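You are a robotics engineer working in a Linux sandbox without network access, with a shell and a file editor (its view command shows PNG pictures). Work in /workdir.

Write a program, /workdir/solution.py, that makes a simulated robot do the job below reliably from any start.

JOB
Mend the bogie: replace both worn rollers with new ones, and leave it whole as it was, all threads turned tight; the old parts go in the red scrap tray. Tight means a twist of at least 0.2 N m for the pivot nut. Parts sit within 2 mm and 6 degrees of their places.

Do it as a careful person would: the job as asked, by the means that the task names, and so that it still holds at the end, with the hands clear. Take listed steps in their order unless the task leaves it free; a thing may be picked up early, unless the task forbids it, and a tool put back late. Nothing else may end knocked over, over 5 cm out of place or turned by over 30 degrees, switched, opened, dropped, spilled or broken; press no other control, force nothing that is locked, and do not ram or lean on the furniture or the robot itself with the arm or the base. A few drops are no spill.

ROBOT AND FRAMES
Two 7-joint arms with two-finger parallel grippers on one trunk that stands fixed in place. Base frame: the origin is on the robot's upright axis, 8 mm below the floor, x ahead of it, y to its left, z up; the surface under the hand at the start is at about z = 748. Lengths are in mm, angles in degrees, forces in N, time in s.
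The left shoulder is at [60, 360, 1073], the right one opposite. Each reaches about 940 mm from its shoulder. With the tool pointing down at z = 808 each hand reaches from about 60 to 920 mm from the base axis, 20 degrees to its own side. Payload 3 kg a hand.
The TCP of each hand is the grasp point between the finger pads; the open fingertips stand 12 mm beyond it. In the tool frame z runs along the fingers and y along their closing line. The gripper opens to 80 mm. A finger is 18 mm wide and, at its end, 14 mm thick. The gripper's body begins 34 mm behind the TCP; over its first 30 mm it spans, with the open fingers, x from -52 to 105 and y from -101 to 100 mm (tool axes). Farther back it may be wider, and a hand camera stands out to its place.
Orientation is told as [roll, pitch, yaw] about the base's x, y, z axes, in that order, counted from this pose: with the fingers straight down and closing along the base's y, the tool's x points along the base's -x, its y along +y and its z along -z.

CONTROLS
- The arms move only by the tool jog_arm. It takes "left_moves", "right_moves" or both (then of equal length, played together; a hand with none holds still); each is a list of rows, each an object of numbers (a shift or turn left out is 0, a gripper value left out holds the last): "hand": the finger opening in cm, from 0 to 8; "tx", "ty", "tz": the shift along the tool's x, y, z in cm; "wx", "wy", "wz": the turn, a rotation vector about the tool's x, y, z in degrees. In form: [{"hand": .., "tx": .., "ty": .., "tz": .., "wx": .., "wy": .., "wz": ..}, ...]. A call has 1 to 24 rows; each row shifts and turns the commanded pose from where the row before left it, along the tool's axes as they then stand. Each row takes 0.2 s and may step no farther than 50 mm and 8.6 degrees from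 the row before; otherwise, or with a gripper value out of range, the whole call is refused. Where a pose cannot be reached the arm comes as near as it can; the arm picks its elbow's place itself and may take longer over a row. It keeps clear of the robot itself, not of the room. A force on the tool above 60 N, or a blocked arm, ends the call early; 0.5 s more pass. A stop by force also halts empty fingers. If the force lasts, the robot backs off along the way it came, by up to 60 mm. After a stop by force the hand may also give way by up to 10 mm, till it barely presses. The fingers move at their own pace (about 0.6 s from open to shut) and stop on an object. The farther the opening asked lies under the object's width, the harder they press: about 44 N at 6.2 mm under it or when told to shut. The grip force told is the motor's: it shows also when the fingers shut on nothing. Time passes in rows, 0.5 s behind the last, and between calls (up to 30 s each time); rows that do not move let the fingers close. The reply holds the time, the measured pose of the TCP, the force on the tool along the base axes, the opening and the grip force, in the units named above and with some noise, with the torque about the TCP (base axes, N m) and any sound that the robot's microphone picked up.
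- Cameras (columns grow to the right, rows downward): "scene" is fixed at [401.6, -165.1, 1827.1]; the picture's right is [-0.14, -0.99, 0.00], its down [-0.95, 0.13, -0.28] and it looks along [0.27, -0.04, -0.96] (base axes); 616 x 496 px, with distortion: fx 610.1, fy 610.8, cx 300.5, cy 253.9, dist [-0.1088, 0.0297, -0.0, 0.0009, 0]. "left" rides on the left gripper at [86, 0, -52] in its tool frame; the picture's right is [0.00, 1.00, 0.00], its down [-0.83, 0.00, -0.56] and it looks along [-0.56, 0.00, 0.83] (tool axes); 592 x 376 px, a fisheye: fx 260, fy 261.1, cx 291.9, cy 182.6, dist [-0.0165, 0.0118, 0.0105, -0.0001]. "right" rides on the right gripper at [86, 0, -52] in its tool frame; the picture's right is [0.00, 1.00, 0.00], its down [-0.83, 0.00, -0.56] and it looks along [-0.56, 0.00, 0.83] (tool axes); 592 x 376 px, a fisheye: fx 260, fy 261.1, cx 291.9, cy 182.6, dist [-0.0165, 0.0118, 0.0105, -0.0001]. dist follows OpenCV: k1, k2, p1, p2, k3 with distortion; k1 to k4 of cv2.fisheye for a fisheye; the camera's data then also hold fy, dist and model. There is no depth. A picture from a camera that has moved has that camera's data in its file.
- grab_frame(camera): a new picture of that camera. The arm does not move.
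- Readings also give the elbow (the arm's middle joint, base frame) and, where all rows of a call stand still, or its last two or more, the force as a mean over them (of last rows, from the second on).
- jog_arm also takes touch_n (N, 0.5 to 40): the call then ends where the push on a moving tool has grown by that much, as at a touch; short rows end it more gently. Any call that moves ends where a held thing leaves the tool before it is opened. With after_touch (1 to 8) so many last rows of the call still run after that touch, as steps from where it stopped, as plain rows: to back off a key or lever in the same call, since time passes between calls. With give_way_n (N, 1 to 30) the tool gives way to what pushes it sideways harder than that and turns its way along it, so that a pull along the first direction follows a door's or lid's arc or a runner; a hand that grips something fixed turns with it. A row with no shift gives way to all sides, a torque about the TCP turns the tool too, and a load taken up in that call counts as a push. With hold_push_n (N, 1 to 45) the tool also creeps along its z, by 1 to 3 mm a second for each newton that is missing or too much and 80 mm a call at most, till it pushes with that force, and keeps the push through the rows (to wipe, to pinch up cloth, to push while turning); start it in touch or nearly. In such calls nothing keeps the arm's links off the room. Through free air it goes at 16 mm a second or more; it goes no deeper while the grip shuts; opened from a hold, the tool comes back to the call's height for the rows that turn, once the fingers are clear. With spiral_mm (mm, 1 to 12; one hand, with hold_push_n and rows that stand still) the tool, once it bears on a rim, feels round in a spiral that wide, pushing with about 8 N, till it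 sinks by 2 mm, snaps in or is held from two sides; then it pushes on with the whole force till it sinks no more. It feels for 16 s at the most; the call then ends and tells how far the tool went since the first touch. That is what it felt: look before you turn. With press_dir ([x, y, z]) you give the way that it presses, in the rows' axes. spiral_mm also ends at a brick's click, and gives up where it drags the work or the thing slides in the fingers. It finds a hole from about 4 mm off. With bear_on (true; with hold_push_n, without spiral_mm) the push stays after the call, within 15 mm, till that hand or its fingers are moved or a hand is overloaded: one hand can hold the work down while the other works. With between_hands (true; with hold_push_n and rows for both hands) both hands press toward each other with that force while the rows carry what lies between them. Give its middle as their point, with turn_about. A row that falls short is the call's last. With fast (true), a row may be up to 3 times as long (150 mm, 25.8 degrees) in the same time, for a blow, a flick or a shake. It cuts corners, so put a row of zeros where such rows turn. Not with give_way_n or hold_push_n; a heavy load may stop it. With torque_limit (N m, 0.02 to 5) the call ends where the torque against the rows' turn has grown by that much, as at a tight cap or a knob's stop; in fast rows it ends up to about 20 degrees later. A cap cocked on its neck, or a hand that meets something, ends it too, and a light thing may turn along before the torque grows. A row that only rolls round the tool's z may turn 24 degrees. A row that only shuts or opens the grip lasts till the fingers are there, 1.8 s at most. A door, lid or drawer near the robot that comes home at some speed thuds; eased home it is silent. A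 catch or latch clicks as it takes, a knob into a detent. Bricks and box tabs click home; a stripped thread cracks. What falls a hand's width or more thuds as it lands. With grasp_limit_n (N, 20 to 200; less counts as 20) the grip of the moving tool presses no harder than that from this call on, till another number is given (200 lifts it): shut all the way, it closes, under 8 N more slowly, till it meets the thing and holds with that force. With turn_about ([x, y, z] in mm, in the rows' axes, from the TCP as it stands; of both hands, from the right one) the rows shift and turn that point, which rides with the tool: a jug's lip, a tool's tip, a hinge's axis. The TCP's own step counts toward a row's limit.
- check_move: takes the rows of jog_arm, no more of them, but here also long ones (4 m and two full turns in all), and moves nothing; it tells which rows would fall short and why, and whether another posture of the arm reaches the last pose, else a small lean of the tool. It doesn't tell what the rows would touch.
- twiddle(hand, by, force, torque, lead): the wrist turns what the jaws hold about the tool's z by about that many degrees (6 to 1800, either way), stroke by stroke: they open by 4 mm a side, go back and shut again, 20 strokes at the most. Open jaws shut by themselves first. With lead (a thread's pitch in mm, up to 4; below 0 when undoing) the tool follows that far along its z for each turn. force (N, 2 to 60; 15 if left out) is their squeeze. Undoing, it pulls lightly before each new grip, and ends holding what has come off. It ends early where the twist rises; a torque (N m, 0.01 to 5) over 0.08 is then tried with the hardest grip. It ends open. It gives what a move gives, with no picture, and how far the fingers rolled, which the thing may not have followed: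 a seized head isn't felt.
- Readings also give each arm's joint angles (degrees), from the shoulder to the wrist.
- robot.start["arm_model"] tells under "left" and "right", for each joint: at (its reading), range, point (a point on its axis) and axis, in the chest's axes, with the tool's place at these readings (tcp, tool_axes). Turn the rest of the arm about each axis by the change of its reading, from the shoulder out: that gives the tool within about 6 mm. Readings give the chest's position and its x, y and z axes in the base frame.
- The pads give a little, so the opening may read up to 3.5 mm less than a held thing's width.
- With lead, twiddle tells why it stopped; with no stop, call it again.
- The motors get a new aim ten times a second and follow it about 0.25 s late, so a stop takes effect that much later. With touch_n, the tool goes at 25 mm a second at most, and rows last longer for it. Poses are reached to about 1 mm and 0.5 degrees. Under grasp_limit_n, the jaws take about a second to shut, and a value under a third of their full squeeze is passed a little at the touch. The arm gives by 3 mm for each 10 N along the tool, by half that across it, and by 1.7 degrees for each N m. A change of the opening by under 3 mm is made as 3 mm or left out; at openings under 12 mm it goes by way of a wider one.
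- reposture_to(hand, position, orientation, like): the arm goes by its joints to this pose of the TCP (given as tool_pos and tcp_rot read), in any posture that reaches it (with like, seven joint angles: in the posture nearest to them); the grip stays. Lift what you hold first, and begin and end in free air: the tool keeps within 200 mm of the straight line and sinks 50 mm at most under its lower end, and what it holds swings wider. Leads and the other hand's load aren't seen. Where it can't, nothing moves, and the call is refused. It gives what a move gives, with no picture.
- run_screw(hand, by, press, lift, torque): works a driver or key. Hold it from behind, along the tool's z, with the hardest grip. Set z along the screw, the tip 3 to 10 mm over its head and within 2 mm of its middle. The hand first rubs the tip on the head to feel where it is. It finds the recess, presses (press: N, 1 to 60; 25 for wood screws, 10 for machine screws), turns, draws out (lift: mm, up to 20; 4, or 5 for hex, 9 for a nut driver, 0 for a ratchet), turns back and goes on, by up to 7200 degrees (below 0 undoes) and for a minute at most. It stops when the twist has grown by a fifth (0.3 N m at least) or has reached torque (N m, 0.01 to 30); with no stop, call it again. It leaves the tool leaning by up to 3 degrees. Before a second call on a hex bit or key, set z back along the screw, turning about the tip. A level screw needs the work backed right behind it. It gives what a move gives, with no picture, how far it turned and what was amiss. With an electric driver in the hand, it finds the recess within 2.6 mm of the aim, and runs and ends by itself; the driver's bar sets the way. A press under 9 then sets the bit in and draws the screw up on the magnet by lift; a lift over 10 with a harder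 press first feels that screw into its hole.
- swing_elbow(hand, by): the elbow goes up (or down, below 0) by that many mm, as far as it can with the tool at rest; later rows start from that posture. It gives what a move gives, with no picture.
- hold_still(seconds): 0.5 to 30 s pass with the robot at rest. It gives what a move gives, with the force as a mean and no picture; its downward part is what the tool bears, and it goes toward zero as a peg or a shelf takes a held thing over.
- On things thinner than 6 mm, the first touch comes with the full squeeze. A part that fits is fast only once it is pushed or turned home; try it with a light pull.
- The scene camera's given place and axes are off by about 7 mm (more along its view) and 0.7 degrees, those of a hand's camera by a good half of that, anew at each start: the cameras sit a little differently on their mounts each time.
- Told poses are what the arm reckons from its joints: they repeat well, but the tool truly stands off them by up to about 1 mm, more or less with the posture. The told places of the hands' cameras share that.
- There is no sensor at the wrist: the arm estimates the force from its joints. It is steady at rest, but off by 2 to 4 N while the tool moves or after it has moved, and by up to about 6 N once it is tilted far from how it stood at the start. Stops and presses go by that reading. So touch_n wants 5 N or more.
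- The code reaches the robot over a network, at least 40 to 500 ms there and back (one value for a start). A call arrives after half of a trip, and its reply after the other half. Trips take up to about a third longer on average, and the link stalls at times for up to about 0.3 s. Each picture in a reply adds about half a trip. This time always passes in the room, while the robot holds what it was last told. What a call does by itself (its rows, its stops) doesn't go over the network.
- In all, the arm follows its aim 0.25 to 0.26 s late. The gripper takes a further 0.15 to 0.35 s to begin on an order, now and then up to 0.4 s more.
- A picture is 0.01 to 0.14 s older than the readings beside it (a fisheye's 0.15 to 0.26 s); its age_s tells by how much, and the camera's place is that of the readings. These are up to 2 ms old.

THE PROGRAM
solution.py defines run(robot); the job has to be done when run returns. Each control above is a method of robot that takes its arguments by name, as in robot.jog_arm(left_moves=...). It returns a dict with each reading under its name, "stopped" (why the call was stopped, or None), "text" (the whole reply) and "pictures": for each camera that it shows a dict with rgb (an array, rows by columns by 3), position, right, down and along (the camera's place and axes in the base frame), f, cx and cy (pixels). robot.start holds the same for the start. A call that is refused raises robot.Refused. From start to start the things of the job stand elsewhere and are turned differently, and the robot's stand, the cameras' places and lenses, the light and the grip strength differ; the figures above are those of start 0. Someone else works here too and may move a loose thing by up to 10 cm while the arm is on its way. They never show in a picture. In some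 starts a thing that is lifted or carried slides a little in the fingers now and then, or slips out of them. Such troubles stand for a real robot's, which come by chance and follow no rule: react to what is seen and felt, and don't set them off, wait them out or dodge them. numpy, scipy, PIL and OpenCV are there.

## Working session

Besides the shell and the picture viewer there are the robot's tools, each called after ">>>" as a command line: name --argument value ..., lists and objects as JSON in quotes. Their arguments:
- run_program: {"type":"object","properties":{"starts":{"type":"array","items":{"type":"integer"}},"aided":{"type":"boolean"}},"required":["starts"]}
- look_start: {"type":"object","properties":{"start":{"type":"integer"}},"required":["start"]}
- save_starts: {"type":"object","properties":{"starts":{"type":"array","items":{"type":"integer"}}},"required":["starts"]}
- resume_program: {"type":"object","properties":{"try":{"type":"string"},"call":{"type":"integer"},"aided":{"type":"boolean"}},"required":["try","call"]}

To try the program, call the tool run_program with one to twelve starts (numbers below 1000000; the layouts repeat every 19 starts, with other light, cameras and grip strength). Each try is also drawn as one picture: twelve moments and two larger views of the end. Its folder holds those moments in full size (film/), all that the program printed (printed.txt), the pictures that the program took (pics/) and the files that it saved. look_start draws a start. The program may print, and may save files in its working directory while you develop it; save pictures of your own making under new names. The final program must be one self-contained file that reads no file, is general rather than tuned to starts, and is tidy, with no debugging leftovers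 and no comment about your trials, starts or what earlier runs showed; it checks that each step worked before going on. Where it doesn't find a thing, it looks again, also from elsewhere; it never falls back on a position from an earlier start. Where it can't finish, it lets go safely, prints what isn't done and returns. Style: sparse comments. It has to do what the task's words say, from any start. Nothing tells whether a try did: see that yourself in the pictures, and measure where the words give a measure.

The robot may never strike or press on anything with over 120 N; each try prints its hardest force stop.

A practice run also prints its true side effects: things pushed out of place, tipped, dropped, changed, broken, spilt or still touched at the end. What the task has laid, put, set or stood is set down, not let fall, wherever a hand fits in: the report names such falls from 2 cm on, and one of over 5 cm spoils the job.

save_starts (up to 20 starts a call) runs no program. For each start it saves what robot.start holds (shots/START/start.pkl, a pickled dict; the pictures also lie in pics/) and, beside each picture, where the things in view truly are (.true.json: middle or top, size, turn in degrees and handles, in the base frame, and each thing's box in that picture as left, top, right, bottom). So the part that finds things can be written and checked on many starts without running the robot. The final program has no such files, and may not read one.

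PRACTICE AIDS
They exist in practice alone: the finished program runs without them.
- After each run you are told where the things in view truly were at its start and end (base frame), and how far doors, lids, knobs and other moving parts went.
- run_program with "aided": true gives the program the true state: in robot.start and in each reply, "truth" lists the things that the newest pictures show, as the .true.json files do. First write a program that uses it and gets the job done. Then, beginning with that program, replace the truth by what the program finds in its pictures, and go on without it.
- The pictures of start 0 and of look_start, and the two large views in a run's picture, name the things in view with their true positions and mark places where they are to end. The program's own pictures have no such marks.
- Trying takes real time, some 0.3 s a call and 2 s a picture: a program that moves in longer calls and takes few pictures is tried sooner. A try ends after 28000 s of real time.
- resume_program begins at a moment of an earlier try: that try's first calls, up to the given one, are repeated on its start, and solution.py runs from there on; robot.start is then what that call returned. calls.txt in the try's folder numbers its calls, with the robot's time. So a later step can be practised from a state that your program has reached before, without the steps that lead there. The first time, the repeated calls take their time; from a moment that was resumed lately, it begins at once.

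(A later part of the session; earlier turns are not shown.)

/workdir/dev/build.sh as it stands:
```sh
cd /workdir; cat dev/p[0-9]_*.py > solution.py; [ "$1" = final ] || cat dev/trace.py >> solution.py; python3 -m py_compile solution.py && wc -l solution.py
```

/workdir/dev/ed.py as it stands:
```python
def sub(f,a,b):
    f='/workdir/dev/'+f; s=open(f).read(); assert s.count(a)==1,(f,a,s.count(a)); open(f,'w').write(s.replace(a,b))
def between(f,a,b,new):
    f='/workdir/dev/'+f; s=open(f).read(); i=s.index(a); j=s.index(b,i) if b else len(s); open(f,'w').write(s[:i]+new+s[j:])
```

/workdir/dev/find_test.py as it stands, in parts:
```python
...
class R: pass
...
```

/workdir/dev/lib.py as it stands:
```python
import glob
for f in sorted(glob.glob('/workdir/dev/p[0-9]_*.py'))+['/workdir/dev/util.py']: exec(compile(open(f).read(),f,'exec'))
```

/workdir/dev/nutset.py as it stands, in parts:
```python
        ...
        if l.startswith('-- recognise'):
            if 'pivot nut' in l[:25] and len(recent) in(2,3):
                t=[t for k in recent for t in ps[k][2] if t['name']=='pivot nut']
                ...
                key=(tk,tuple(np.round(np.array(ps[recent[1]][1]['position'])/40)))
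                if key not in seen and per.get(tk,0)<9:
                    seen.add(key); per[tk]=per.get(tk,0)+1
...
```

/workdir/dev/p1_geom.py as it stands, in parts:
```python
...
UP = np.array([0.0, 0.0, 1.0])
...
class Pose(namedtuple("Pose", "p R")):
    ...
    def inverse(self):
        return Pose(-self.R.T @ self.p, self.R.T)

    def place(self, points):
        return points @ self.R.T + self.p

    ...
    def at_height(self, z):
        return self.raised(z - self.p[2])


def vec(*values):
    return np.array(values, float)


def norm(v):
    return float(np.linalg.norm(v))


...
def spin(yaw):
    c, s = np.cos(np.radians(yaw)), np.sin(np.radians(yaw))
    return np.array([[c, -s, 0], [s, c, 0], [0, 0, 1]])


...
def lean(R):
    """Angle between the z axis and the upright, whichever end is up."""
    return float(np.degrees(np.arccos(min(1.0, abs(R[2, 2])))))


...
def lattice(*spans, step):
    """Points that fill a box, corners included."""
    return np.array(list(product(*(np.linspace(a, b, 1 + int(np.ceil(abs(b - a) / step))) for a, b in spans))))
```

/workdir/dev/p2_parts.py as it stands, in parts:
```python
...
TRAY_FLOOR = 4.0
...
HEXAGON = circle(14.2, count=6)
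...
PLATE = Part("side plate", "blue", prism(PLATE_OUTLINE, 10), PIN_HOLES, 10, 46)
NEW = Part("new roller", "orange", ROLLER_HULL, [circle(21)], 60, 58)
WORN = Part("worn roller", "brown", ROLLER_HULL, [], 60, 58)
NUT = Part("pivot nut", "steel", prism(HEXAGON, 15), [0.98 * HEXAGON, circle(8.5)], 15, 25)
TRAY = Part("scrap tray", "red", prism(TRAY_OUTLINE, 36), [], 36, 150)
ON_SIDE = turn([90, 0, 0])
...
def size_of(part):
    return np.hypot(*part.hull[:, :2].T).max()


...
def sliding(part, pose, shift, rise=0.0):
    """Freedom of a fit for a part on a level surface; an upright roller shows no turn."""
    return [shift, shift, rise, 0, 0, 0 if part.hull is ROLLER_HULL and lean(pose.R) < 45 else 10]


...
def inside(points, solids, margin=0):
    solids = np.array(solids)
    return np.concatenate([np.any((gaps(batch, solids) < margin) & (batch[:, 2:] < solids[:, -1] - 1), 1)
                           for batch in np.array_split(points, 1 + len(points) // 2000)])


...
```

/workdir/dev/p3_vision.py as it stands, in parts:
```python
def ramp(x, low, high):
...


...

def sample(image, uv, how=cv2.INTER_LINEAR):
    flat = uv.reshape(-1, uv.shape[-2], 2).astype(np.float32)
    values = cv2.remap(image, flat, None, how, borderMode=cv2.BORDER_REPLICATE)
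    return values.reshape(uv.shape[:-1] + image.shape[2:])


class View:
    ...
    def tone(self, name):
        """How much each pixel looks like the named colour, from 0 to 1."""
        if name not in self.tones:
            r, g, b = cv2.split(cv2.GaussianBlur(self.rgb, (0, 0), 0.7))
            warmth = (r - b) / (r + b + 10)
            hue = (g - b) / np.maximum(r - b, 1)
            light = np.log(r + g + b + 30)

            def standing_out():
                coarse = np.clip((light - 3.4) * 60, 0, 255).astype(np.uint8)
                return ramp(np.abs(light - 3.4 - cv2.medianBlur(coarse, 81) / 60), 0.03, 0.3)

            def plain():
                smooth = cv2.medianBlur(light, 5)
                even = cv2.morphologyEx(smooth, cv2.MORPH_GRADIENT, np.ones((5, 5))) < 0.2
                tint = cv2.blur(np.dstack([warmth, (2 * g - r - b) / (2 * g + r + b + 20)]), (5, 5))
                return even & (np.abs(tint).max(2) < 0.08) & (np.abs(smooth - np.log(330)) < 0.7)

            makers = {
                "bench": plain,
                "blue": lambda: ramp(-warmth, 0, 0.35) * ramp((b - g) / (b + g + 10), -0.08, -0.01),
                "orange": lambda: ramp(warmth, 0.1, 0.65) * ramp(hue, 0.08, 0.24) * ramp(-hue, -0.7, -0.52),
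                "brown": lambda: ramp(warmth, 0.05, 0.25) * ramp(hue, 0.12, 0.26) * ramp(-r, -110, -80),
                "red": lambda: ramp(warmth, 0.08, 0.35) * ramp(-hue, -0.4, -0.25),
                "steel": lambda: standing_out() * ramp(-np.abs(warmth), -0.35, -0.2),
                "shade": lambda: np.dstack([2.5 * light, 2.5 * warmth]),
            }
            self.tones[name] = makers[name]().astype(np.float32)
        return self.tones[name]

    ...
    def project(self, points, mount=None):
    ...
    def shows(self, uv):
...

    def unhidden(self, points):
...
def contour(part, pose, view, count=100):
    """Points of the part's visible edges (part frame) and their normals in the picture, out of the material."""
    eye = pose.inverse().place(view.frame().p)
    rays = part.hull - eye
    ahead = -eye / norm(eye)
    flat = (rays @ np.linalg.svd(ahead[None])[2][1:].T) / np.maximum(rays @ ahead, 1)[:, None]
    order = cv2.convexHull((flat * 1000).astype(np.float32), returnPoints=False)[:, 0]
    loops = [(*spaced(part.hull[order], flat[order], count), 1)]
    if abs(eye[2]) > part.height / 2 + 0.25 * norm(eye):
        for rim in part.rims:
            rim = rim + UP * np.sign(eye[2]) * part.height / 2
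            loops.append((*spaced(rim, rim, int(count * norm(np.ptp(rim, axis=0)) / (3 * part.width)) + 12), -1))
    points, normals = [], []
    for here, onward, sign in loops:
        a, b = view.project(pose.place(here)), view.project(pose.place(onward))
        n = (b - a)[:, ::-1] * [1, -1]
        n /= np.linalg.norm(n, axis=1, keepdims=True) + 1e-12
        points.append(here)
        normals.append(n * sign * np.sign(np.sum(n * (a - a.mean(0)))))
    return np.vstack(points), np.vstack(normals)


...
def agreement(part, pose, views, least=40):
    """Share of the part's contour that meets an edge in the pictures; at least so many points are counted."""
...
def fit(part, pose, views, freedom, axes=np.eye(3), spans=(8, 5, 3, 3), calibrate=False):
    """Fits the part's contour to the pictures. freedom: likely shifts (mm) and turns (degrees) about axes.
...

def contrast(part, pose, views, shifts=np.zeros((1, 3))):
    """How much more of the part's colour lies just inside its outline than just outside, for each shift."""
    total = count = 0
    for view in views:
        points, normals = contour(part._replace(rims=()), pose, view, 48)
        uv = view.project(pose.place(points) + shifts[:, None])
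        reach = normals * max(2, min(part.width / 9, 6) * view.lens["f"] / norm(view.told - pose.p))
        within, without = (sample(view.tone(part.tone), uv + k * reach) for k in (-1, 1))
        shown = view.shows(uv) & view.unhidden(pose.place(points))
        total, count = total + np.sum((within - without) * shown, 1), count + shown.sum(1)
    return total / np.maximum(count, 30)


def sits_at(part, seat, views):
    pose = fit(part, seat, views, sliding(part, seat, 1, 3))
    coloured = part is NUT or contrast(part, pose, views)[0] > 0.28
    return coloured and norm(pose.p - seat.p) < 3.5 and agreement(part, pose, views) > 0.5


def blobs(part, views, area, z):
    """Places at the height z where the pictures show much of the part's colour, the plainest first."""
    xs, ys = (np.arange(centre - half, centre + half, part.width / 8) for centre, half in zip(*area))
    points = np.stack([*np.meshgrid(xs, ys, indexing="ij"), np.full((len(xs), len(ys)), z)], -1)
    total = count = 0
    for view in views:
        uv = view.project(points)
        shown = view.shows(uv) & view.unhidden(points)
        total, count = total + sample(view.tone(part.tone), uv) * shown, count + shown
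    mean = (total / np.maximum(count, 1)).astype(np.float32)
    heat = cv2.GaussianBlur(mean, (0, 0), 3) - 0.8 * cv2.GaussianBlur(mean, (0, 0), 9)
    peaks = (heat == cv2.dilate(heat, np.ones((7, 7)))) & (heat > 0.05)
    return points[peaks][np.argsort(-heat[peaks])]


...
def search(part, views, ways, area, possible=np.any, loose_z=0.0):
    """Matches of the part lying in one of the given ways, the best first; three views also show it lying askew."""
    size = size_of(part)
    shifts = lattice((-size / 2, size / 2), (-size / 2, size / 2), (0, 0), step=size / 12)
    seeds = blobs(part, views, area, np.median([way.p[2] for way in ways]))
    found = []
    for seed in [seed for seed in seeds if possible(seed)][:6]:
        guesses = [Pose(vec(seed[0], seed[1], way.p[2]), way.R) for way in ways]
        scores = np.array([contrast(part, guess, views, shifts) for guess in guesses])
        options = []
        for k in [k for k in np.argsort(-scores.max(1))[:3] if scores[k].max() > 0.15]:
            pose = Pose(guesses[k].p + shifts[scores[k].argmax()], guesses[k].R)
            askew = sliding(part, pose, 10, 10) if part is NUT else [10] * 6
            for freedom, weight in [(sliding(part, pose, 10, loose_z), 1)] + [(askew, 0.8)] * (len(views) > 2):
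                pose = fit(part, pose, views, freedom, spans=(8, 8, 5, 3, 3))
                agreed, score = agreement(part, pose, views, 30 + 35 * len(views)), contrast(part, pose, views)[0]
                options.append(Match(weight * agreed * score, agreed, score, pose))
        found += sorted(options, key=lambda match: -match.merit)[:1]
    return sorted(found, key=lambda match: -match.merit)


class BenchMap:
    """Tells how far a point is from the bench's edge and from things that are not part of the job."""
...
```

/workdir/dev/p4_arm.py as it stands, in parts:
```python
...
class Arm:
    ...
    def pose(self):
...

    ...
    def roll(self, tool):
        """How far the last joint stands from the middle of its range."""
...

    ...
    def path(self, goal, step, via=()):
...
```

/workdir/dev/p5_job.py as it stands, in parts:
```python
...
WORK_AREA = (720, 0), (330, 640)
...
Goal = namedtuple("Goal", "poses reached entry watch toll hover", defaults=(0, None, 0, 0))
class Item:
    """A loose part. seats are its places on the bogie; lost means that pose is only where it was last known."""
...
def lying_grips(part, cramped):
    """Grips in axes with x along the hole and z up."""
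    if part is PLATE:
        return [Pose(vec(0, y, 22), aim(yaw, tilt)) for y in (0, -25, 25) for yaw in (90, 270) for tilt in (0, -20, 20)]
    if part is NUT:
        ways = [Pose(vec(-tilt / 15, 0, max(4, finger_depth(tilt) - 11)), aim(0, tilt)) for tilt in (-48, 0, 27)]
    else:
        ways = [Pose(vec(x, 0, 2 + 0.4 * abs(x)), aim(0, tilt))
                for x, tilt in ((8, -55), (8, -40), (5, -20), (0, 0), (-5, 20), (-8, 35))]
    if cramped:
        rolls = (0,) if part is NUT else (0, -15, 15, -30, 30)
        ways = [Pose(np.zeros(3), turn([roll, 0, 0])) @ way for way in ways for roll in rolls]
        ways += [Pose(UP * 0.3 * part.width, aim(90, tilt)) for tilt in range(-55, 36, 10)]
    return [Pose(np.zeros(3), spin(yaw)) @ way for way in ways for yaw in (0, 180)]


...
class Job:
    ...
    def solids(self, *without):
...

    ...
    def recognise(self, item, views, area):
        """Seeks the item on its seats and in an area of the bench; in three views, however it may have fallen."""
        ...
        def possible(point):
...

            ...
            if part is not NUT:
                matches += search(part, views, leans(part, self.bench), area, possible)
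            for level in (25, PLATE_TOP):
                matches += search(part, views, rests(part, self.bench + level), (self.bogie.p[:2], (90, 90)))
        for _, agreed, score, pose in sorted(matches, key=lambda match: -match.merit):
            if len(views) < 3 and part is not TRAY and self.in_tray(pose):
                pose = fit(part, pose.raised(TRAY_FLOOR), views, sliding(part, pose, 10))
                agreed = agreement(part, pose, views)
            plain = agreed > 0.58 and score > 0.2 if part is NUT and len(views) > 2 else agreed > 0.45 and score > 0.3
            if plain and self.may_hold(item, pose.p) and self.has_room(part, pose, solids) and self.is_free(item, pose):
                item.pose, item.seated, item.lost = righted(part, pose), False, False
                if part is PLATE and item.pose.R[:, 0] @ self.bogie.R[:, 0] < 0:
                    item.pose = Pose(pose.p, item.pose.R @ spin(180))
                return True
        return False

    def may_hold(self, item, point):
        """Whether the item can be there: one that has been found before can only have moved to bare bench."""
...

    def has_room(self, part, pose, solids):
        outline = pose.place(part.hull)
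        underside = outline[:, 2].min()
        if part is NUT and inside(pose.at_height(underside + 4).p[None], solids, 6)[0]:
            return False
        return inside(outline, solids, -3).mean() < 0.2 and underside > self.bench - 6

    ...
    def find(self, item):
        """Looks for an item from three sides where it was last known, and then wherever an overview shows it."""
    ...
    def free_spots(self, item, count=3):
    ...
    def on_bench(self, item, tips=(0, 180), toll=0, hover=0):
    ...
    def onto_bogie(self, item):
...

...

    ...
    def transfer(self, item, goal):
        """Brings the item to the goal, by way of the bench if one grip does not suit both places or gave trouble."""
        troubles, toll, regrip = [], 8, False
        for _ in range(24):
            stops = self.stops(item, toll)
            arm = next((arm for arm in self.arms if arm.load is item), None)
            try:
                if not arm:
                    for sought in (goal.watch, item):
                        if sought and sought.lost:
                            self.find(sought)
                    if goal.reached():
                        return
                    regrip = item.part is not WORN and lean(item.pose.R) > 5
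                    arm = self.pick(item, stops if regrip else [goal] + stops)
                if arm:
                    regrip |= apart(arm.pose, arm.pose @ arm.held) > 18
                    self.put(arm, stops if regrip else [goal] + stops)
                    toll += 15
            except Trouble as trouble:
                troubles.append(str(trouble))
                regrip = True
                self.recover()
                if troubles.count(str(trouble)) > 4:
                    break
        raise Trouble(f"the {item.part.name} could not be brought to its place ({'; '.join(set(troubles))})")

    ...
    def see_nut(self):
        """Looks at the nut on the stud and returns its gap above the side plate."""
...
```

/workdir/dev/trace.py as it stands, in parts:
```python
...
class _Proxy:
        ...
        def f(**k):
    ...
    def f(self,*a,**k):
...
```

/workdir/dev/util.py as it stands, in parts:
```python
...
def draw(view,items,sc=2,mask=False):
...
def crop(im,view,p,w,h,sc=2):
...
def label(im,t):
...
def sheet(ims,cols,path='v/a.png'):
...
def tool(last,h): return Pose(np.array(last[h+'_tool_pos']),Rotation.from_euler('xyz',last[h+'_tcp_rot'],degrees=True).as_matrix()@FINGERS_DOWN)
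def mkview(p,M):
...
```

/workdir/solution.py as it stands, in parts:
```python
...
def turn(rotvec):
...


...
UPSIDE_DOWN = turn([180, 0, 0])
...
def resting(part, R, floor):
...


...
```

```bash
cd /workdir; sed -i "s/if 'pivot nut' in l\[:25\] and len(recent) in(2,3):/if 'pivot nut' in l[:25] and len(recent) in(2,3) and recent[-1]<len(ps):/; s/per.get(tk,0)<9/per.get(tk,0)<(20 if '040_' in d else 9)/" dev/nutset.py; python3 dev/nutset.py; cat > dev/nuteval.py <<'EOF'
import sys; sys.path.insert(0,'dev')
from lib import *
class R_: pass
def load(f):
    st=pickle.load(open(f,'rb')); r=R_(); r.start=pickle.load(open('shots/0/start.pkl','rb')); j=Job(r)
    j.bogie=Pose(*st['bogie']); j.bench=j.bogie.p[2]; P=[Pose(*p) for p in st['items']]
    j.items=[Item(part,p,[p] if part is NUT else ()) for part,p in zip((PLATE,NUT,WORN,WORN,TRAY,NEW,NEW),P)]
    j.plate,j.nut,j.tray=j.items[0],j.items[1],j.items[4]
    j.map=BenchMap.__new__(BenchMap); j.map.distance,j.map.surface=st['map']
    for c in st['cases']:
        if c['late']:
            for k,i in enumerate(j.items[5:]): i.pose=j.tray.pose@Pose(vec(104*k-52,0,16),np.eye(3))
        V=[mkview(p,st['M']) for p in c['pics']]
        if len(V)==3:
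            t=tool(c['pics'][1][3],c['pics'][1][0]); spot=t.p+t.R[:,2]*(j.bench-t.p[2])/t.R[2,2]; area=(spot[:2],(250,250))
        else: area=WORK_AREA
        yield j,c,V,area
def one(f):
    out=[]
    for j,c,V,area in load(f):
        t=vec(*c['truth']['centre']); t0=time.time(); ok=j.recognise(j.nut,V,area); dt=time.time()-t0
        err=norm(j.nut.pose.p-t); q=j.bogie.inverse().place(t)
        out.append(dict(run=f[9:-4],n=c['n'],k=len(V),vis=c['vis'],d=norm(t[:2]-area[0]),ok=ok,err=err,q=q,tilt=min(c['truth']['tilt'],180-c['truth']['tilt']),lean=lean(j.nut.pose.R),
            ag=agreement(NUT,j.nut.pose,V,30+35*len(V)),co=contrast(NUT,j.nut.pose,V)[0],dt=dt,at=j.bogie.inverse().place(j.nut.pose.p)))
    return out
if __name__=='__main__':
    from multiprocessing import Pool
    cv2.setNumThreads(1)
    res=sum(Pool(2).map(one,sorted(glob.glob('dev/nuts/*.pkl')),1),[]); pickle.dump(res,open('dev/nutres.pkl','wb'))
    for name,sel in(('close',lambda r:r['k']==3 and r['vis'] and r['d']<80),('far',lambda r:r['k']==3 and r['vis'] and 80<=r['d']<250),('absent',lambda r:r['k']==3 and not(r['vis'] and r['d']<250)),('overview',lambda r:r['k']==2)):
        S=[r for r in res if sel(r)]
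        kind=lambda r:'none' if not r['ok'] else 'good' if r['err']<3.5 and abs(r['lean']-r['tilt'])<20 else 'near' if r['err']<20 else 'FALSE'
        print(name,len(S),{k:sum(kind(r)==k for r in S) for k in('good','near','none','FALSE')},'t%.1f'%np.mean([r['dt'] for r in S]))
        if name in sys.argv:
            for r in S:
                if kind(r)!=('none' if name=='absent' else 'good'): print('   ',r['run'],r['n'],kind(r),r['q'].round(),r['tilt'],'d%.0f'%r['d'],r['ok'] and '%s l%.0f ag%.2f co%.2f'%(r['at'].round(),r['lean'],r['ag'],r['co']) or '')
EOF
export OMP_NUM_THREADS=1 OPENBLAS_NUM_THREADS=1; time python3 dev/nuteval.py close far
```

```text
runs/023_start30 skip FileNotFoundError(2, 'No such file or directory')
runs/040_start400 17
close 56 {'good': 35, 'near': 4, 'none': 12, 'FALSE': 5} t5.5
    023_start29 19 none [122. 177.  13.] 90 d50 
    039_start0 12 none [-100.   33.    8.] 0 d1 
    039_start17 12 none [-97.  -0.   8.] 0 d1 
    039_start17 38 near [-102.   32.    8.] 0 d4 [-103.   31.   12.] l90 ag0.72 co0.53
    039_start17 57 none [-98.  -0.   8.] 0 d1 
    039_start17 87 FALSE [-98.  -0.   8.] 0 d58 [-1. 37. 37.] l90 ag0.60 co0.43
    039_start18 12 none [-96.   1.   8.] 0 d3 
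    039_start4 16 none [-105.   18.    8.] 0 d7 
    039_start5 11 near [-94.   2.   7.] 0 d11 [-95.   1.  12.] l90 ag0.59 co0.36
    039_start6 12 FALSE [-99.  39.   7.] 0 d2 [-1. 38. 37.] l90 ag0.59 co0.44
    039_start6 23 near [-99.  39.   7.] 0 d1 [-101.   39.   12.] l90 ag0.64 co0.34
    039_start6 44 none [-87.  42.   7.] 0 d18 
    039_start6 59 FALSE [-87.  42.   7.] 0 d3 [-201. -157.   12.] l90 ag0.68 co0.27
    039_start7 12 FALSE [-99.  -0.  13.] 90 d25 [ 1. 35. 37.] l90 ag0.65 co0.33
    039_start7 28 none [-99.  -0.  13.] 90 d64 
    039_start7 44 none [-99.  -0.  13.] 90 d1 
    039_start9 11 none [-93.  -0.   8.] 0 d1 
    039_start9 28 none [-93.  -0.   8.] 0 d15 
    039_start9 57 near [-93.  -0.   8.] 0 d62 [-89.   0.  12.] l90 ag0.69 co0.45
    040_start400 54 FALSE [-147.  170.   13.] 90 d7 [-64.  21. 115.] l0 ag0.61 co0.23
    040_start400 101 none [-147.  170.   13.] 90 d2 
far 52 {'good': 13, 'near': 4, 'none': 25, 'FALSE': 10} t5.6
    023_start28 11 none [-55. 247.   7.] 0 d223 
    039_start0 53 none [-100.  141.    8.] 0 d108 
    039_start0 66 none [-242.   -8.   12.] 0 d152 
    039_start0 76 none [-242.   -8.   12.] 0 d178 
    039_start0 86 none [-242.   -8.   12.] 0 d192 
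    039_start0 124 none [-242.   -8.   12.] 0 d213 
    039_start1 12 FALSE [-172.   -3.   10.] 0 d86 [-17.  35.  37.] l90 ag0.64 co0.26
    039_start1 15 none [-172.   -3.   10.] 0 d159 
    039_start1 30 FALSE [-172.   -3.   10.] 0 d149 [-70. -33.  37.] l90 ag0.62 co0.49
    039_start1 33 none [-172.   -3.   10.] 0 d106 
    039_start12 21 none [ -75. -114.   12.] 90 d116 
    039_start12 29 none [ -75. -114.   12.] 90 d154 
    039_start12 42 FALSE [ -75. -114.   12.] 90 d159 [-15.  38.  37.] l90 ag0.59 co0.40
    039_start12 62 FALSE [ -75. -114.   12.] 90 d174 [ 0. 37. 37.] l90 ag0.65 co0.35
    039_start15 11 none [-211.  -62.   12.] 0 d158 
    039_start15 29 none [-211.  -62.   12.] 0 d159 
    039_start15 37 none [-211.  -62.   12.] 0 d243 
    039_start15 46 none [-211.  -62.   12.] 0 d247 
    039_start17 17 FALSE [-97.  -0.   8.] 0 d217 [-85. -12.  33.] l0 ag0.63 co0.47
    039_start17 62 FALSE [-98.  -0.   8.] 0 d218 [-81.  -7. 117.] l0 ag0.72 co0.26
    039_start17 91 none [-98.  -0.   8.] 0 d105 
    039_start17 99 FALSE [-98.  -0.   8.] 0 d203 [-3. 36. 37.] l90 ag0.63 co0.38
    039_start18 33 near [-96.   1.   8.] 0 d97 [-94.  -0.  12.] l90 ag0.60 co0.39
    039_start2 63 none [-183.  -44.   12.] 0 d124 
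    039_start2 73 none [-183.  -44.   12.] 0 d225 
    039_start4 24 none [-105.   18.    8.] 0 d201 
    039_start4 46 none [-105.   18.    8.] 0 d82 
    039_start4 115 near [-100.   34.    8.] 0 d114 [-100.   34.   12.] l90 ag0.58 co0.38
    039_start6 26 none [-99.  39.   7.] 0 d220 
    039_start6 35 FALSE [-99.  39.   7.] 0 d234 [-82.  22.  32.] l0 ag0.61 co0.31
    039_start6 56 none [-87.  42.   7.] 0 d105 
    039_start6 62 FALSE [-87.  42.   7.] 0 d230 [-388. -334.    7.] l0 ag0.61 co0.30
    039_start6 69 FALSE [-87.  42.   7.] 0 d186 [77. 26. 37.] l90 ag0.65 co0.43
    039_start7 15 none [-99.  -0.  13.] 90 d105 
    039_start7 20 none [-99.  -0.  13.] 90 d236 
    039_start9 18 none [-93.  -0.   8.] 0 d185 
    040_start400 51 near [-147.  170.   13.] 90 d212 [-140.  169.   12.] l90 ag0.66 co0.40
    040_start400 65 none [-147.  170.   13.] 90 d225 
    040_start400 154 near [-147.  170.   13.] 90 d229 [-148.  171.    7.] l0 ag0.58 co0.43
absent 50 {'good': 1, 'near': 1, 'none': 11, 'FALSE': 37} t4.7
overview 44 {'good': 2, 'near': 1, 'none': 24, 'FALSE': 17} t2.2
real	8m18.003s
user	15m18.075s
sys	0m4.008s
```

```bash
cd /workdir; mkdir -p dev/bak6; cp dev/p[0-9]_*.py dev/bak6/; cat > dev/t.py <<'EOF'
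import sys; sys.path.insert(0,'dev')
from ed import *
sub('p3_vision.py','''    points, normals = [], []
    for here, onward, sign in loops:''','''    if part is NUT:
        facing = (HEXAGON + np.roll(HEXAGON, 1, 0)) @ eye / part.width > part.width / 2 + 0.15 * norm(eye)
        for corner in HEXAGON[facing & np.roll(facing, -1)]:
            crease = corner + np.outer(np.linspace(-0.4, 0.4, count // 7), UP * part.height)
            loops.append((crease, crease + UP, 1))
    points, normals = [], []
    for here, onward, sign in loops:''')
sub('p3_vision.py','''normals.append(n * sign * np.sign(np.sum(n * (a - a.mean(0)))))''','''normals.append(n * sign * np.copysign(1, np.sum(n * (a - a.mean(0)))))''')
EOF
python3 dev/t.py; cat > dev/t.py <<'EOF'
import sys; sys.path.insert(0,'dev')
from nuteval import *
def grain(v,eps=0.08,pre=0.7,post=0.6,wc=1.0):
    x=np.log(cv2.GaussianBlur(v.rgb,(0,0),pre)+10); L=x.mean(2,keepdims=True); x=2.5*np.dstack([L,wc*(x-L)])
    gy,gx=np.gradient(x,axis=(0,1))
    g=np.dstack([(gx*gx-gy*gy).sum(2),2*(gx*gy).sum(2)])/((gx*gx+gy*gy).sum(2)+eps**2)[...,None]
    return cv2.GaussianBlur(g.astype(np.float32),(0,0),post)
def score(pose,V,G,shifts=np.zeros((1,3))):
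    tot=cnt=0
    for v,g in zip(V,G):
        P,n=contour(NUT,pose,v,48); uv=v.project(pose.place(P)+shifts[:,None]); d=np.column_stack([n[:,0]**2-n[:,1]**2,2*n[:,0]*n[:,1]])
        sh=v.shows(uv)&v.unhidden(pose.place(P)); tot=tot+((sample(g,uv)*d).sum(-1)*sh).sum(1); cnt=cnt+sh.sum(1)
    return tot/np.maximum(cnt,30*len(V))
ims=[]
for f in sorted(glob.glob('dev/nuts/*.pkl')):
    for j,c,V,area in load(f):
        t=vec(*c['truth']['centre']); tl=min(c['truth']['tilt'],180-c['truth']['tilt'])
        if len(V)<3 or not c['vis'] or norm(t[:2]-area[0])>160: continue
        if (f[9:-4],c['n']) not in [('023_start29',19),('039_start0',12),('039_start17',12),('039_start6',12),('039_start7',44),('040_start400',101),('039_start0',66),('039_start1',12),('039_start12',21),('039_start2',63)]: continue
        for v in V: v.solids=j.solids(j.nut)
        G=[grain(v) for v in V]; sh=lattice((-1.5,1.5),(-1.5,1.5),(-1,1),step=0.75)
        ways=[Pose(t,spin(y)@(ON_SIDE if tl>45 else np.eye(3))) for y in range(0,180 if tl>45 else 60,5)]
        S=np.array([score(w,V,G,sh) for w in ways]); a,b=np.unravel_index(S.argmax(),S.shape); best=Pose(t+sh[b],ways[a].R)
        for v,g in zip(V,G): ims.append(label(crop(draw(v,[],4),v,best.p,150,150,4),'%.2f'%score(best,[v],[g])[0]))
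        print(f[9:-4],c['n'],'%.2f'%S.max(),sh[b])
sheet(ims,9)
EOF
python3 dev/t.py
```

```text
023_start29 19 0.45 [0.   0.75 1.  ]
039_start0 12 0.75 [0.   0.75 0.33]
039_start0 66 0.65 [-1.5   0.75  1.  ]
039_start1 12 0.74 [ 0.75 -1.5   1.  ]
039_start12 21 0.48 [0. 0. 1.]
039_start17 12 0.72 [ 0.   -0.75  0.33]
039_start2 63 0.72 [-0.75  0.    0.33]
039_start6 12 0.77 [ 0.  -1.5  1. ]
039_start7 44 0.49 [-0.75  0.    1.  ]
040_start400 101 0.49 [ 0.    0.   -0.33]
```

View /workdir/v/a.png

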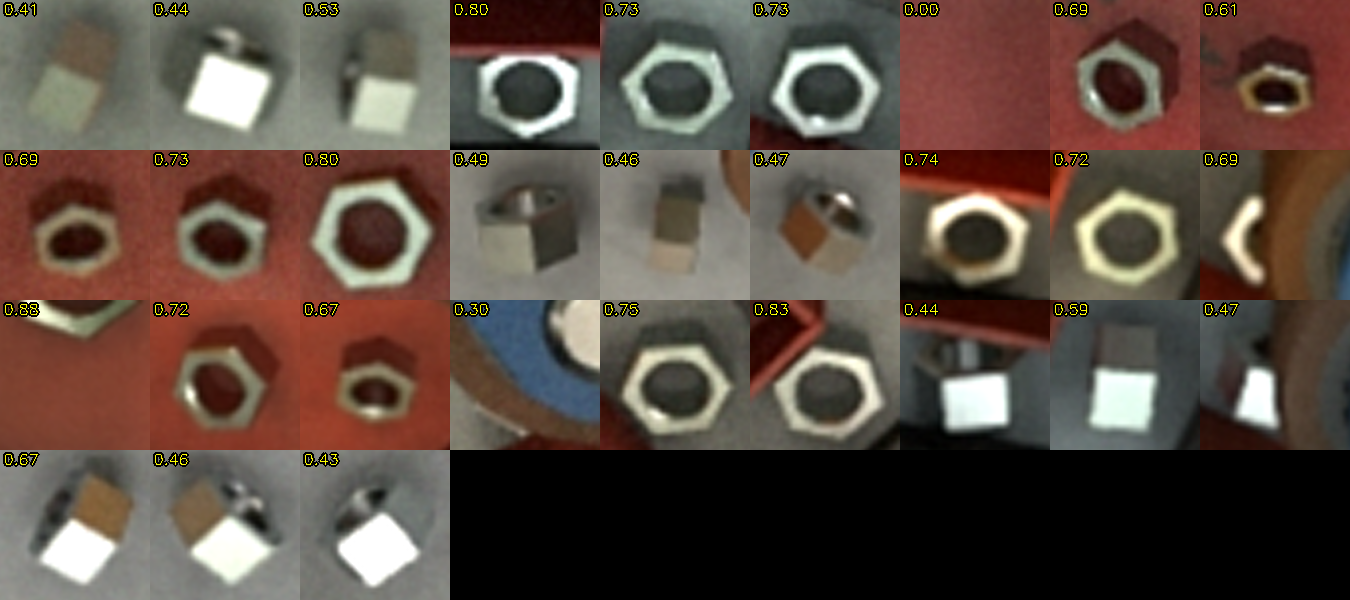

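```bash
cd /workdir; cat > dev/t.py <<'EOF'
import sys; sys.path.insert(0,'dev')
from ed import *
between('p3_vision.py','            def standing_out():','            def plain():','''            def corners():
                grain = self.tone("grain")
                return blurred(np.linalg.norm(grain, axis=2), 3) - np.linalg.norm(blurred(grain, 3), axis=2)

''')
sub('p3_vision.py','''                "steel": lambda: standing_out() * ramp(-np.abs(warmth), -0.35, -0.2),
''','''                "steel": corners,
                "grain": lambda: grain_of(self.rgb),
''')
sub('p3_vision.py','cv2.split(cv2.GaussianBlur(self.rgb, (0, 0), 0.7))','cv2.split(blurred(self.rgb, 0.7))')
sub('p3_vision.py','cv2.GaussianBlur(mean, (0, 0), 3) - 0.8 * cv2.GaussianBlur(mean, (0, 0), 9)','blurred(mean, 3) - 0.8 * blurred(mean, 9)')
sub('p3_vision.py','''def sample(image''','''def blurred(image, sigma):
    return cv2.GaussianBlur(image, (0, 0), sigma)


def doubled(x, y):
    """The vector with its angle doubled and its length squared, so that opposite directions count alike."""
    return np.stack([x * x - y * y, 2 * x * y], -1)


def grain_of(rgb):
    """The doubled normal of the edge at each pixel; its length nears 1 on any plain edge, faint or strong."""
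    logs = np.log(blurred(rgb, 0.7) + 10)
    light = logs.mean(2, keepdims=True)
    dy, dx = np.gradient(np.dstack([light, logs - light]), axis=(0, 1))
    return blurred(doubled(dx, dy).sum(2) / ((dx * dx + dy * dy).sum(2, keepdims=True) + 0.001), 0.6)


def sample(image''')
between('p3_vision.py','def contrast(','def sits_at','''def contrast(part, pose, views, shifts=np.zeros((1, 3))):
    """How much more of the part's colour lies just inside its outline than just outside, for each shift.

    The nut mirrors its surroundings, so for it this tells how well the edges in the pictures follow its own.
    """
    total = count = 0
    for view in views:
        points, normals = contour(part if part is NUT else part._replace(rims=()), pose, view, 48)
        uv = view.project(pose.place(points) + shifts[:, None])
        if part is NUT:
            step = np.sum(sample(view.tone("grain"), uv) * doubled(*normals.T), -1)
        else:
            reach = normals * max(2, min(part.width / 9, 6) * view.lens["f"] / norm(view.told - pose.p))
            step = sample(view.tone(part.tone), uv - reach) - sample(view.tone(part.tone), uv + reach)
        shown = view.shows(uv) & view.unhidden(pose.place(points))
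        total, count = total + np.sum(step * shown, 1), count + shown.sum(1)
    return total / np.maximum(count, 45 * len(views) if part is NUT else 30)


''')
EOF
python3 dev/t.py; cat > dev/nutdist.py <<'EOF'
import sys; sys.path.insert(0,'dev')
from nuteval import *
def two(f):
    out=[]
    for j,c,V,area in load(f):
        t=vec(*c['truth']['centre']); tl=min(c['truth']['tilt'],180-c['truth']['tilt']); solids=j.solids(j.nut)
        for v in V: v.solids=solids
        seeds=[s for s in blobs(NUT,V,area,j.bench+12) if j.may_hold(j.nut,s) and not inside(s[None],solids)[0]]
        D=[norm((s-t)[:2]) for s in seeds] or [999]; k=int(np.argmin(D))
        out.append(dict(run=f[9:-4],n=c['n'],k=len(V),vis=c['vis'],d=norm(t[:2]-area[0]),q=j.bogie.inverse().place(t),tilt=tl,rank=k,off=D[k],N=len(seeds)))
    return out
if __name__=='__main__':
    from multiprocessing import Pool
    cv2.setNumThreads(1)
    res=sum(Pool(2).map(two,sorted(glob.glob('dev/nuts/*.pkl')),1),[])
    for name,sel in(('close',lambda r:r['k']==3 and r['vis'] and r['d']<80),('far',lambda r:r['k']==3 and r['vis'] and 80<=r['d']<250),('overview',lambda r:r['k']==2 and r['vis'])):
        S=[r for r in res if sel(r) and 0<r['q'][2]<20]
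        gap=lambda r:-125<r['q'][0]<-75 and abs(r['q'][1])<80; tray=lambda r:r['q'][0]<-125 and abs(r['q'][1])<80
        for nm,s2 in(('gap',gap),('tray',tray),('open',lambda r:not gap(r) and not tray(r))):
            print(name,nm,' '.join('%s%d/%.0f'%('L' if r['tilt']>45 else '',r['rank'],r['off']) for r in S if s2(r)))
    print(np.percentile([r['N'] for r in res],[10,50,90]))
EOF
export OMP_NUM_THREADS=1 OPENBLAS_NUM_THREADS=1; time python3 dev/nutdist.py
```

```text
close gap 2/2 4/1 2/1 4/4 2/1 1/5 0/5 1/5 2/2 2/5 2/6 2/1 3/1 2/2 2/3 6/2 2/2 2/1 5/1 1/16 1/15 L1/1 L1/3 L1/2 1/4 3/3 3/4
close tray 
close open 4/3 0/3 4/1 3/2 0/4 0/2 2/1 3/2 3/2 2/1 L1/1 L3/1 L0/2 3/1 2/0 3/1 2/7 2/1 2/1 3/1 4/0 4/1 2/1 L4/1 L2/1
far gap 7/17 7/21 0/2 0/59 2/1 4/3 3/2 0/3 2/1 0/3 1/4 2/5 0/33 0/24 2/15 2/24 0/4 L0/3 L7/22 L2/4 0/5
far tray 2/10 1/9 0/5 0/7 3/3 2/4 0/7 3/3 1/9 0/7 0/11 0/12 1/5 0/8
far open 0/5 0/2 L0/1 1/2 L1/2 L0/2 L0/1 L0/3 4/4 2/2 2/2 1/2 1/3 L0/2 L0/1 L1/3 L0/1
overview gap 3/9 3/10 3/3 0/2 0/3 1/4 0/2 0/6 4/5 3/5 7/1 5/2 3/2 5/12 0/1 0/3 1/47 3/8 0/1 2/17 3/16 0/8 L2/10 0/3 0/3 5/15
overview tray 5/2 0/5 1/6 0/6 1/9 0/8 3/6 4/16 1/7 0/4 3/5
overview open 3/2 L0/1 L3/7 L1/2 L2/5 L1/5
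[ 9. 15. 38.]
real	1m25.450s
user	2m34.311s
sys	0m3.148s
```

```bash
cd /workdir; cat > dev/t.py <<'EOF'
import sys; sys.path.insert(0,'dev')
from ed import *
sub('p3_vision.py','''    size = size_of(part)
    shifts = lattice((-size / 2, size / 2), (-size / 2, size / 2), (0, 0), step=size / 12)
''','''    reach, count, spans = (10, 10, (3, 3, 3)) if part is NUT else (size_of(part) / 2, 6, (8, 8, 5, 3, 3))
    shifts = lattice((-reach, reach), (-reach, reach), (0, 0), step=size_of(part) / 12)
''')
sub('p3_vision.py','if possible(seed)][:6]:','if possible(seed)][:count]:')
sub('p3_vision.py','views, freedom, spans=(8, 8, 5, 3, 3))','views, freedom, spans=spans)')
EOF
python3 dev/t.py; cat > dev/nutdist.py <<'EOF'
import sys; sys.path.insert(0,'dev')
from nuteval import *
import lib
def two(f):
    out=[]; s0=search
    for j,c,V,area in load(f):
        t=vec(*c['truth']['centre']); tl=min(c['truth']['tilt'],180-c['truth']['tilt']); solids=j.solids(j.nut); got=[]
        def s1(*a,**k): r=s0(*a,**k); got.extend(r); return r
        lib.search=s1; j.nut.seats=(); t0=time.time(); j.recognise(j.nut,V,area); dt=time.time()-t0; lib.search=s0
        ms=[dict(ag=m.agreement,co=m.contrast,err=norm(m.pose.p-t),lean=lean(m.pose.R),at=j.bogie.inverse().place(m.pose.p)) for m in got if j.may_hold(j.nut,m.pose.p) and j.has_room(NUT,m.pose,solids)]
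        out.append(dict(run=f[9:-4],n=c['n'],k=len(V),vis=c['vis'],d=norm(t[:2]-area[0]),q=j.bogie.inverse().place(t),tilt=tl,ms=ms,dt=dt))
    return out
if __name__=='__main__':
    from multiprocessing import Pool
    cv2.setNumThreads(1)
    if 'show' not in sys.argv: pickle.dump(sum(Pool(2).map(two,sorted(glob.glob('dev/nuts/*.pkl')),1),[]),open('dev/nutdist.pkl','wb'))
    res=pickle.load(open('dev/nutdist.pkl','rb'))
    for name,sel in(('close',lambda r:r['k']==3 and r['vis'] and r['d']<80),('far',lambda r:r['k']==3 and r['vis'] and 80<=r['d']<250),('overview',lambda r:r['k']==2 and r['vis'])):
        S=[r for r in res if sel(r) and 0<r['q'][2]]
        for L in(0,1):
            o=[]
            for r in S:
                if (r['tilt']>45)!=L: continue
                m=max((m for m in r['ms'] if m['err']<15),key=lambda m:m['co'],default=None)
                o.append('--' if not m else '%02.0f/%.0f'%(m['co']*100,m['ag']*100)+('' if m['err']<3 and abs(m['lean']-r['tilt'])<20 else '(e%.0f l%.0f)'%(m['err'],m['lean'])))
            print(name,'lying' if L else 'flat',' '.join(sorted(o)))
    for k in(3,2):
        for L in(0,1):
            F=[max(((m['co'],m['ag'],tuple(m['at'].round().astype(int).tolist())) for m in r['ms'] if m['err']>25 and (m['lean']>45)==L),default=(0,0,())) for r in res if r['k']==k]
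            F.sort(reverse=True); print('false',k,'lying' if L else 'flat',len(F),np.percentile([f[0] for f in F],[50,75,90]),' '.join('%.0f/%.0f%s'%(a*100,b*100,c) for a,b,c in F[:8]))
    print('t',np.mean([r['dt'] for r in res]))
EOF
export OMP_NUM_THREADS=1 OPENBLAS_NUM_THREADS=1; time python3 dev/nutdist.py
```

```text
close flat -- -- 62/79 64/84 65/84 66/82 67/84 69/88 70/82 71/81 71/83 71/85 72/81 72/86 72/88 73/86 73/87 73/90 73/91 74/85 74/86 74/89 74/89 74/91 75/83 75/86 75/87 75/89 75/90 76/80 76/82 76/85 76/87 76/87 76/87 76/87 76/88 76/89 76/90 76/90 76/90 76/92 77/82 77/89 77/91 77/91 78/91 80/88
close lying 37/62 43/70 45/68 48/68 49/78 54/78 55/73 57/79
far flat -- -- -- -- -- -- -- 39/80 45/54 45/66(e7 l0) 45/66(e8 l0) 50/88 51/62(e5 l0) 52/65(e5 l0) 54/60(e7 l0) 55/51(e3 l0) 55/62(e5 l0) 55/67(e6 l0) 55/78 60/69 61/67(e4 l0) 65/74 66/86 68/82 68/84 69/76 69/82 69/86 69/89 69/90 71/74 74/81 74/93 75/81 75/81 75/84 75/87 76/88 79/84 79/90
far lying 34/54(e11 l0) 34/64 37/60 38/62 45/74 46/63 46/70 47/72(e5 l90) 50/68 53/83(e3 l90) 54/76 57/86
overview flat -- -- -- 21/53(e14 l90) 22/57(e6 l0) 22/58(e5 l0) 25/55(e12 l90) 25/59(e6 l90) 30/46 30/58(e5 l0) 30/65(e12 l90) 33/63(e4 l0) 33/68(e5 l0) 33/71(e5 l90) 34/58 34/60(e8 l0) 35/51 37/63(e8 l90) 38/61(e5 l0) 38/63 39/61 39/62 40/68 41/59(e9 l0) 41/61(e12 l90) 41/66(e15 l90) 42/56 44/72(e9 l0) 45/52 45/66 47/57(e3 l0) 50/52(e4 l0) 53/63 56/68 56/71 57/64 58/62(e5 l0)
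overview lying 30/78 33/58(e5 l90) 34/72 36/70 36/89 48/77
false 3 flat 158 [0.25 0.31 0.36] 77/87(-91, 70, 8) 76/88(-160, 91, 8) 72/82(124, 206, 7) 72/82(-95, 77, 7) 71/81(-23, 184, 7) 67/78(-23, 184, 7) 66/70(-96, 77, 7) 66/61(-160, 92, 8)
false 3 lying 158 [0.29 0.33 0.36] 43/58(-92, -87, 121) 42/52(0, -85, 121) 41/51(-78, -37, 121) 40/55(5, -81, 121) 40/55(-60, -54, 121) 39/58(4, -73, 121) 39/57(-139, 67, 12) 39/57(-49, -45, 121)
false 2 flat 44 [0.   0.17 0.25] 52/60(-160, 91, 8) 34/71(163, -131, 7) 34/69(-284, -65, 7) 32/77(226, -86, 7) 28/59(-581, 305, 8) 20/58(552, -94, 7) 19/49(-615, 304, 7) 19/43(-292, -69, 7)
false 2 lying 44 [0.19 0.23 0.29] 42/54(653, 245, 12) 36/84(655, 268, 12) 33/84(651, 270, 12) 29/62(-286, -65, 12) 29/87(653, 285, 12) 29/53(177, -279, 12) 27/55(-149, -234, 12) 27/64(-248, -250, 12)
t 5.3308095141212535
real	9m35.799s
user	17m45.567s
sys	0m3.621s
```

```bash
cd /workdir; cat > dev/t.py <<'EOF'
import sys; sys.path.insert(0,'dev')
from ed import *
sub('p3_vision.py','''step=size_of(part) / 12)
''','''step=size_of(part) / 12)
    if part is NUT:
        shifts = np.vstack([shifts, shifts + UP * (TRAY_FLOOR + 1)])
''')
between('p3_vision.py','def sits_at','def blobs','''def sits_at(part, seat, views):
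    yaws, least = (range(0, 60, 12), 0.45) if part is NUT else ([0], 0.28)
    fits = [fit(part, Pose(seat.p, seat.R @ spin(yaw)), views, sliding(part, seat, 1, 3)) for yaw in yaws]
    return any(contrast(part, pose, views)[0] > least and agreement(part, pose, views) > 0.5
               and norm(pose.p - seat.p) < 3.5 for pose in fits)


''')
sub('p5_job.py','''        if part is NUT and inside(pose.at_height(underside + 4).p[None], solids, 6)[0]:
            return False
''','''        if part is NUT:
            buried, borne = inside(np.array([pose.at_height(underside + dz).p for dz in (4, -6)]), solids, 5)
            if buried or not (borne or underside < self.bench + 6):
                return False
''')
sub('p5_job.py','''            plain = agreed > 0.58 and score > 0.2 if part is NUT and len(views) > 2 else agreed > 0.45 and score > 0.3
''','''            plain = agreed > 0.45 and score > 0.3 and (part is not NUT or len(views) < 3 or agreed * score > 0.22)
''')
EOF
python3 dev/t.py; sed -i "s/for r in res if r\['k'\]==k\]/for r in res if r['k']==k and (r['vis'] or all(m['co']<0.5 for m in r['ms']))]/; s/F=\[max(((m\['co'\],m\['ag'\]/F=[max(((m['co']*m['ag'],m['ag']/" dev/nutdist.py;  export OMP_NUM_THREADS=1 OPENBLAS_NUM_THREADS=1; time python3 dev/nutdist.py
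```

```text
Still running in the background as job /tmp/bash_jobs.1000/1203000679e7 (pid 9904).
```

```bash
cd /tmp/bash_jobs.1000/1203000679e7; cat stdout stderr | cut -c1-520
```

```text
close flat -- -- 62/79 64/84 65/84 66/82 67/84 69/88 70/82 71/81 71/83 71/85 72/81 72/86 72/88 73/86 73/87 73/90 73/91 74/85 74/86 74/89 74/89 74/91 75/83 75/86 75/87 75/89 75/90 76/80 76/82 76/85 76/87 76/87 76/87 76/87 76/88 76/89 76/90 76/90 76/90 76/92 77/82 77/89 77/91 77/91 78/91 80/88
close lying 38/64 43/70 45/68 48/68 49/78 54/78 55/73 57/79
far flat -- -- -- -- -- -- -- 39/80 45/54 49/87 52/71 52/72 55/78 61/59 61/68 62/66 64/73 65/74 65/75 65/77 66/79 66/86 68/77 68/82 69/67 69/82 69/86 69/89 69/90 72/82 72/83 72/85(e3 l0) 74/93 75/81 75/81 75/84 75/87 76/88 79/84 79/90
far lying 31/61(e5 l0) 34/64 37/60 38/62 45/74 46/63 46/70 47/72(e5 l90) 50/68 53/83(e3 l90) 54/76 57/86
overview flat -- -- -- -- 19/60(e7 l0) 22/58(e5 l0) 25/59(e6 l90) 29/46(e7 l0) 30/58(e5 l0) 35/51 37/57(e7 l0) 37/63(e8 l90) 38/61(e5 l0) 38/73(e10 l90) 39/61 39/69(e5 l0) 40/67(e5 l0) 41/66(e15 l90) 42/56 42/71 43/55(e7 l0) 44/61 44/64(e5 l0) 44/72(e9 l0) 45/60(e6 l0) 45/64(e6 l0) 45/66 46/63(e5 l0) 48/72(e5 l0) 49/62 53/51(e4 l0) 53/63 56/60 56/68 56/71 59/65(e5 l0) 60/57
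overview lying 30/78 33/58(e5 l90) 33/73(e4 l0) 36/70 37/70(e4 l0) 48/77
false 3 flat 147 [0.1  0.16 0.2 ] 24/65(36, -41, 32) 23/63(32, -41, 32) 22/71(-28, -40, 33) 21/64(-37, -41, 33) 21/64(-39, -40, 33) 21/66(30, -41, 33) 21/61(32, -42, 32) 21/71(-310, 120, 7)
false 3 lying 147 [0.12 0.15 0.19] 29/82(-57, -5, 121) 28/84(28, 18, 121) 26/77(44, 24, 121) 24/87(43, 16, 121) 23/81(-59, -3, 121) 22/57(-139, 67, 12) 22/69(29, 26, 126) 22/78(-42, -9, 121)
false 2 flat 43 [0.   0.09 0.16] 25/77(226, -86, 7) 24/71(163, -131, 7) 23/69(-284, -65, 7) 19/75(-79, -32, 12) 17/58(-566, 305, 13) 13/61(107, -130, 12) 12/52(51, 50, 12) 11/58(552, -94, 7)
false 2 lying 43 [0.14 0.17 0.21] 31/85(642, 268, 17) 28/82(641, 270, 17) 27/91(643, 286, 17) 23/54(653, 245, 12) 21/72(-308, 67, 17) 21/67(73, -35, 17) 21/92(647, 284, 17) 20/73(652, 287, 17)
t 8.104013873799012

real	14m30.557s
user	26m57.946s
sys	0m4.145s
```

```bash
cd /workdir; cat > dev/t.py <<'EOF'
import sys; sys.path.insert(0,'dev')
from ed import *
sub('p5_job.py','''            plain = agreed > 0.45 and score > 0.3 and (part is not NUT or len(views) < 3 or agreed * score > 0.22)
''','''            doubt = (0.22 if pose.p[2] < self.bench + 25 else 0.33) * (part is NUT and len(views) > 2)
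            plain = agreed > 0.45 and score > 0.3 and agreed * score > doubt
''')
EOF
python3 dev/t.py; cat > dev/nutlie.py <<'EOF'

def _exp(j):
    rng=np.random.default_rng(int(abs(j.bogie.p[0]*1000)))
    nut=j.nut; j.transfer(nut,j.on_bench(nut))
    for k in range(3):
        spots=j.free_spots(nut,14); spot=spots[rng.integers(len(spots))]; y0=rng.uniform(0,180)
        def poses():
            ways=[resting(NUT,spin(y0+y)@turn([0,77,0])@f,h) for y in(0,20,40,180,200,220) for f in(np.eye(3),UPSIDE_DOWN) for h in(7,)]
            return [Pose(s+w.p,w.R) for w in ways for s in(spot,)]
        j.transfer(nut,Goal(poses,lambda:lean(nut.pose.R)>45,hover=7,toll=-20))
        t0=_S['t']; nut.lost=True; nut.pose=Pose(nut.pose.p+vec(rng.uniform(0,130),rng.uniform(-100,100),0),np.eye(3))
        j.transfer(nut,j.on_bench(nut)); print('%.0fs'%(_S['t']-t0),end=' ')
    j.transfer(nut,j.onto_bogie(nut)); nut.lost=True; j.find(nut); print('seated',nut.seated,'gap %.1f'%j.see_nut())
Job.steps=lambda j:[('survey',j.survey),('exp',lambda:_exp(j))]
_S['tr']=7
EOF
sh dev/build.sh; cat dev/nutlie.py >> solution.py; sed -i 's/if troubles.count(str(trouble)) > 4:/if troubles.count(str(trouble)) > 2:/; s/for _ in range(24):/for _ in range(8):/' solution.py
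```

```text
1630 solution.py
```

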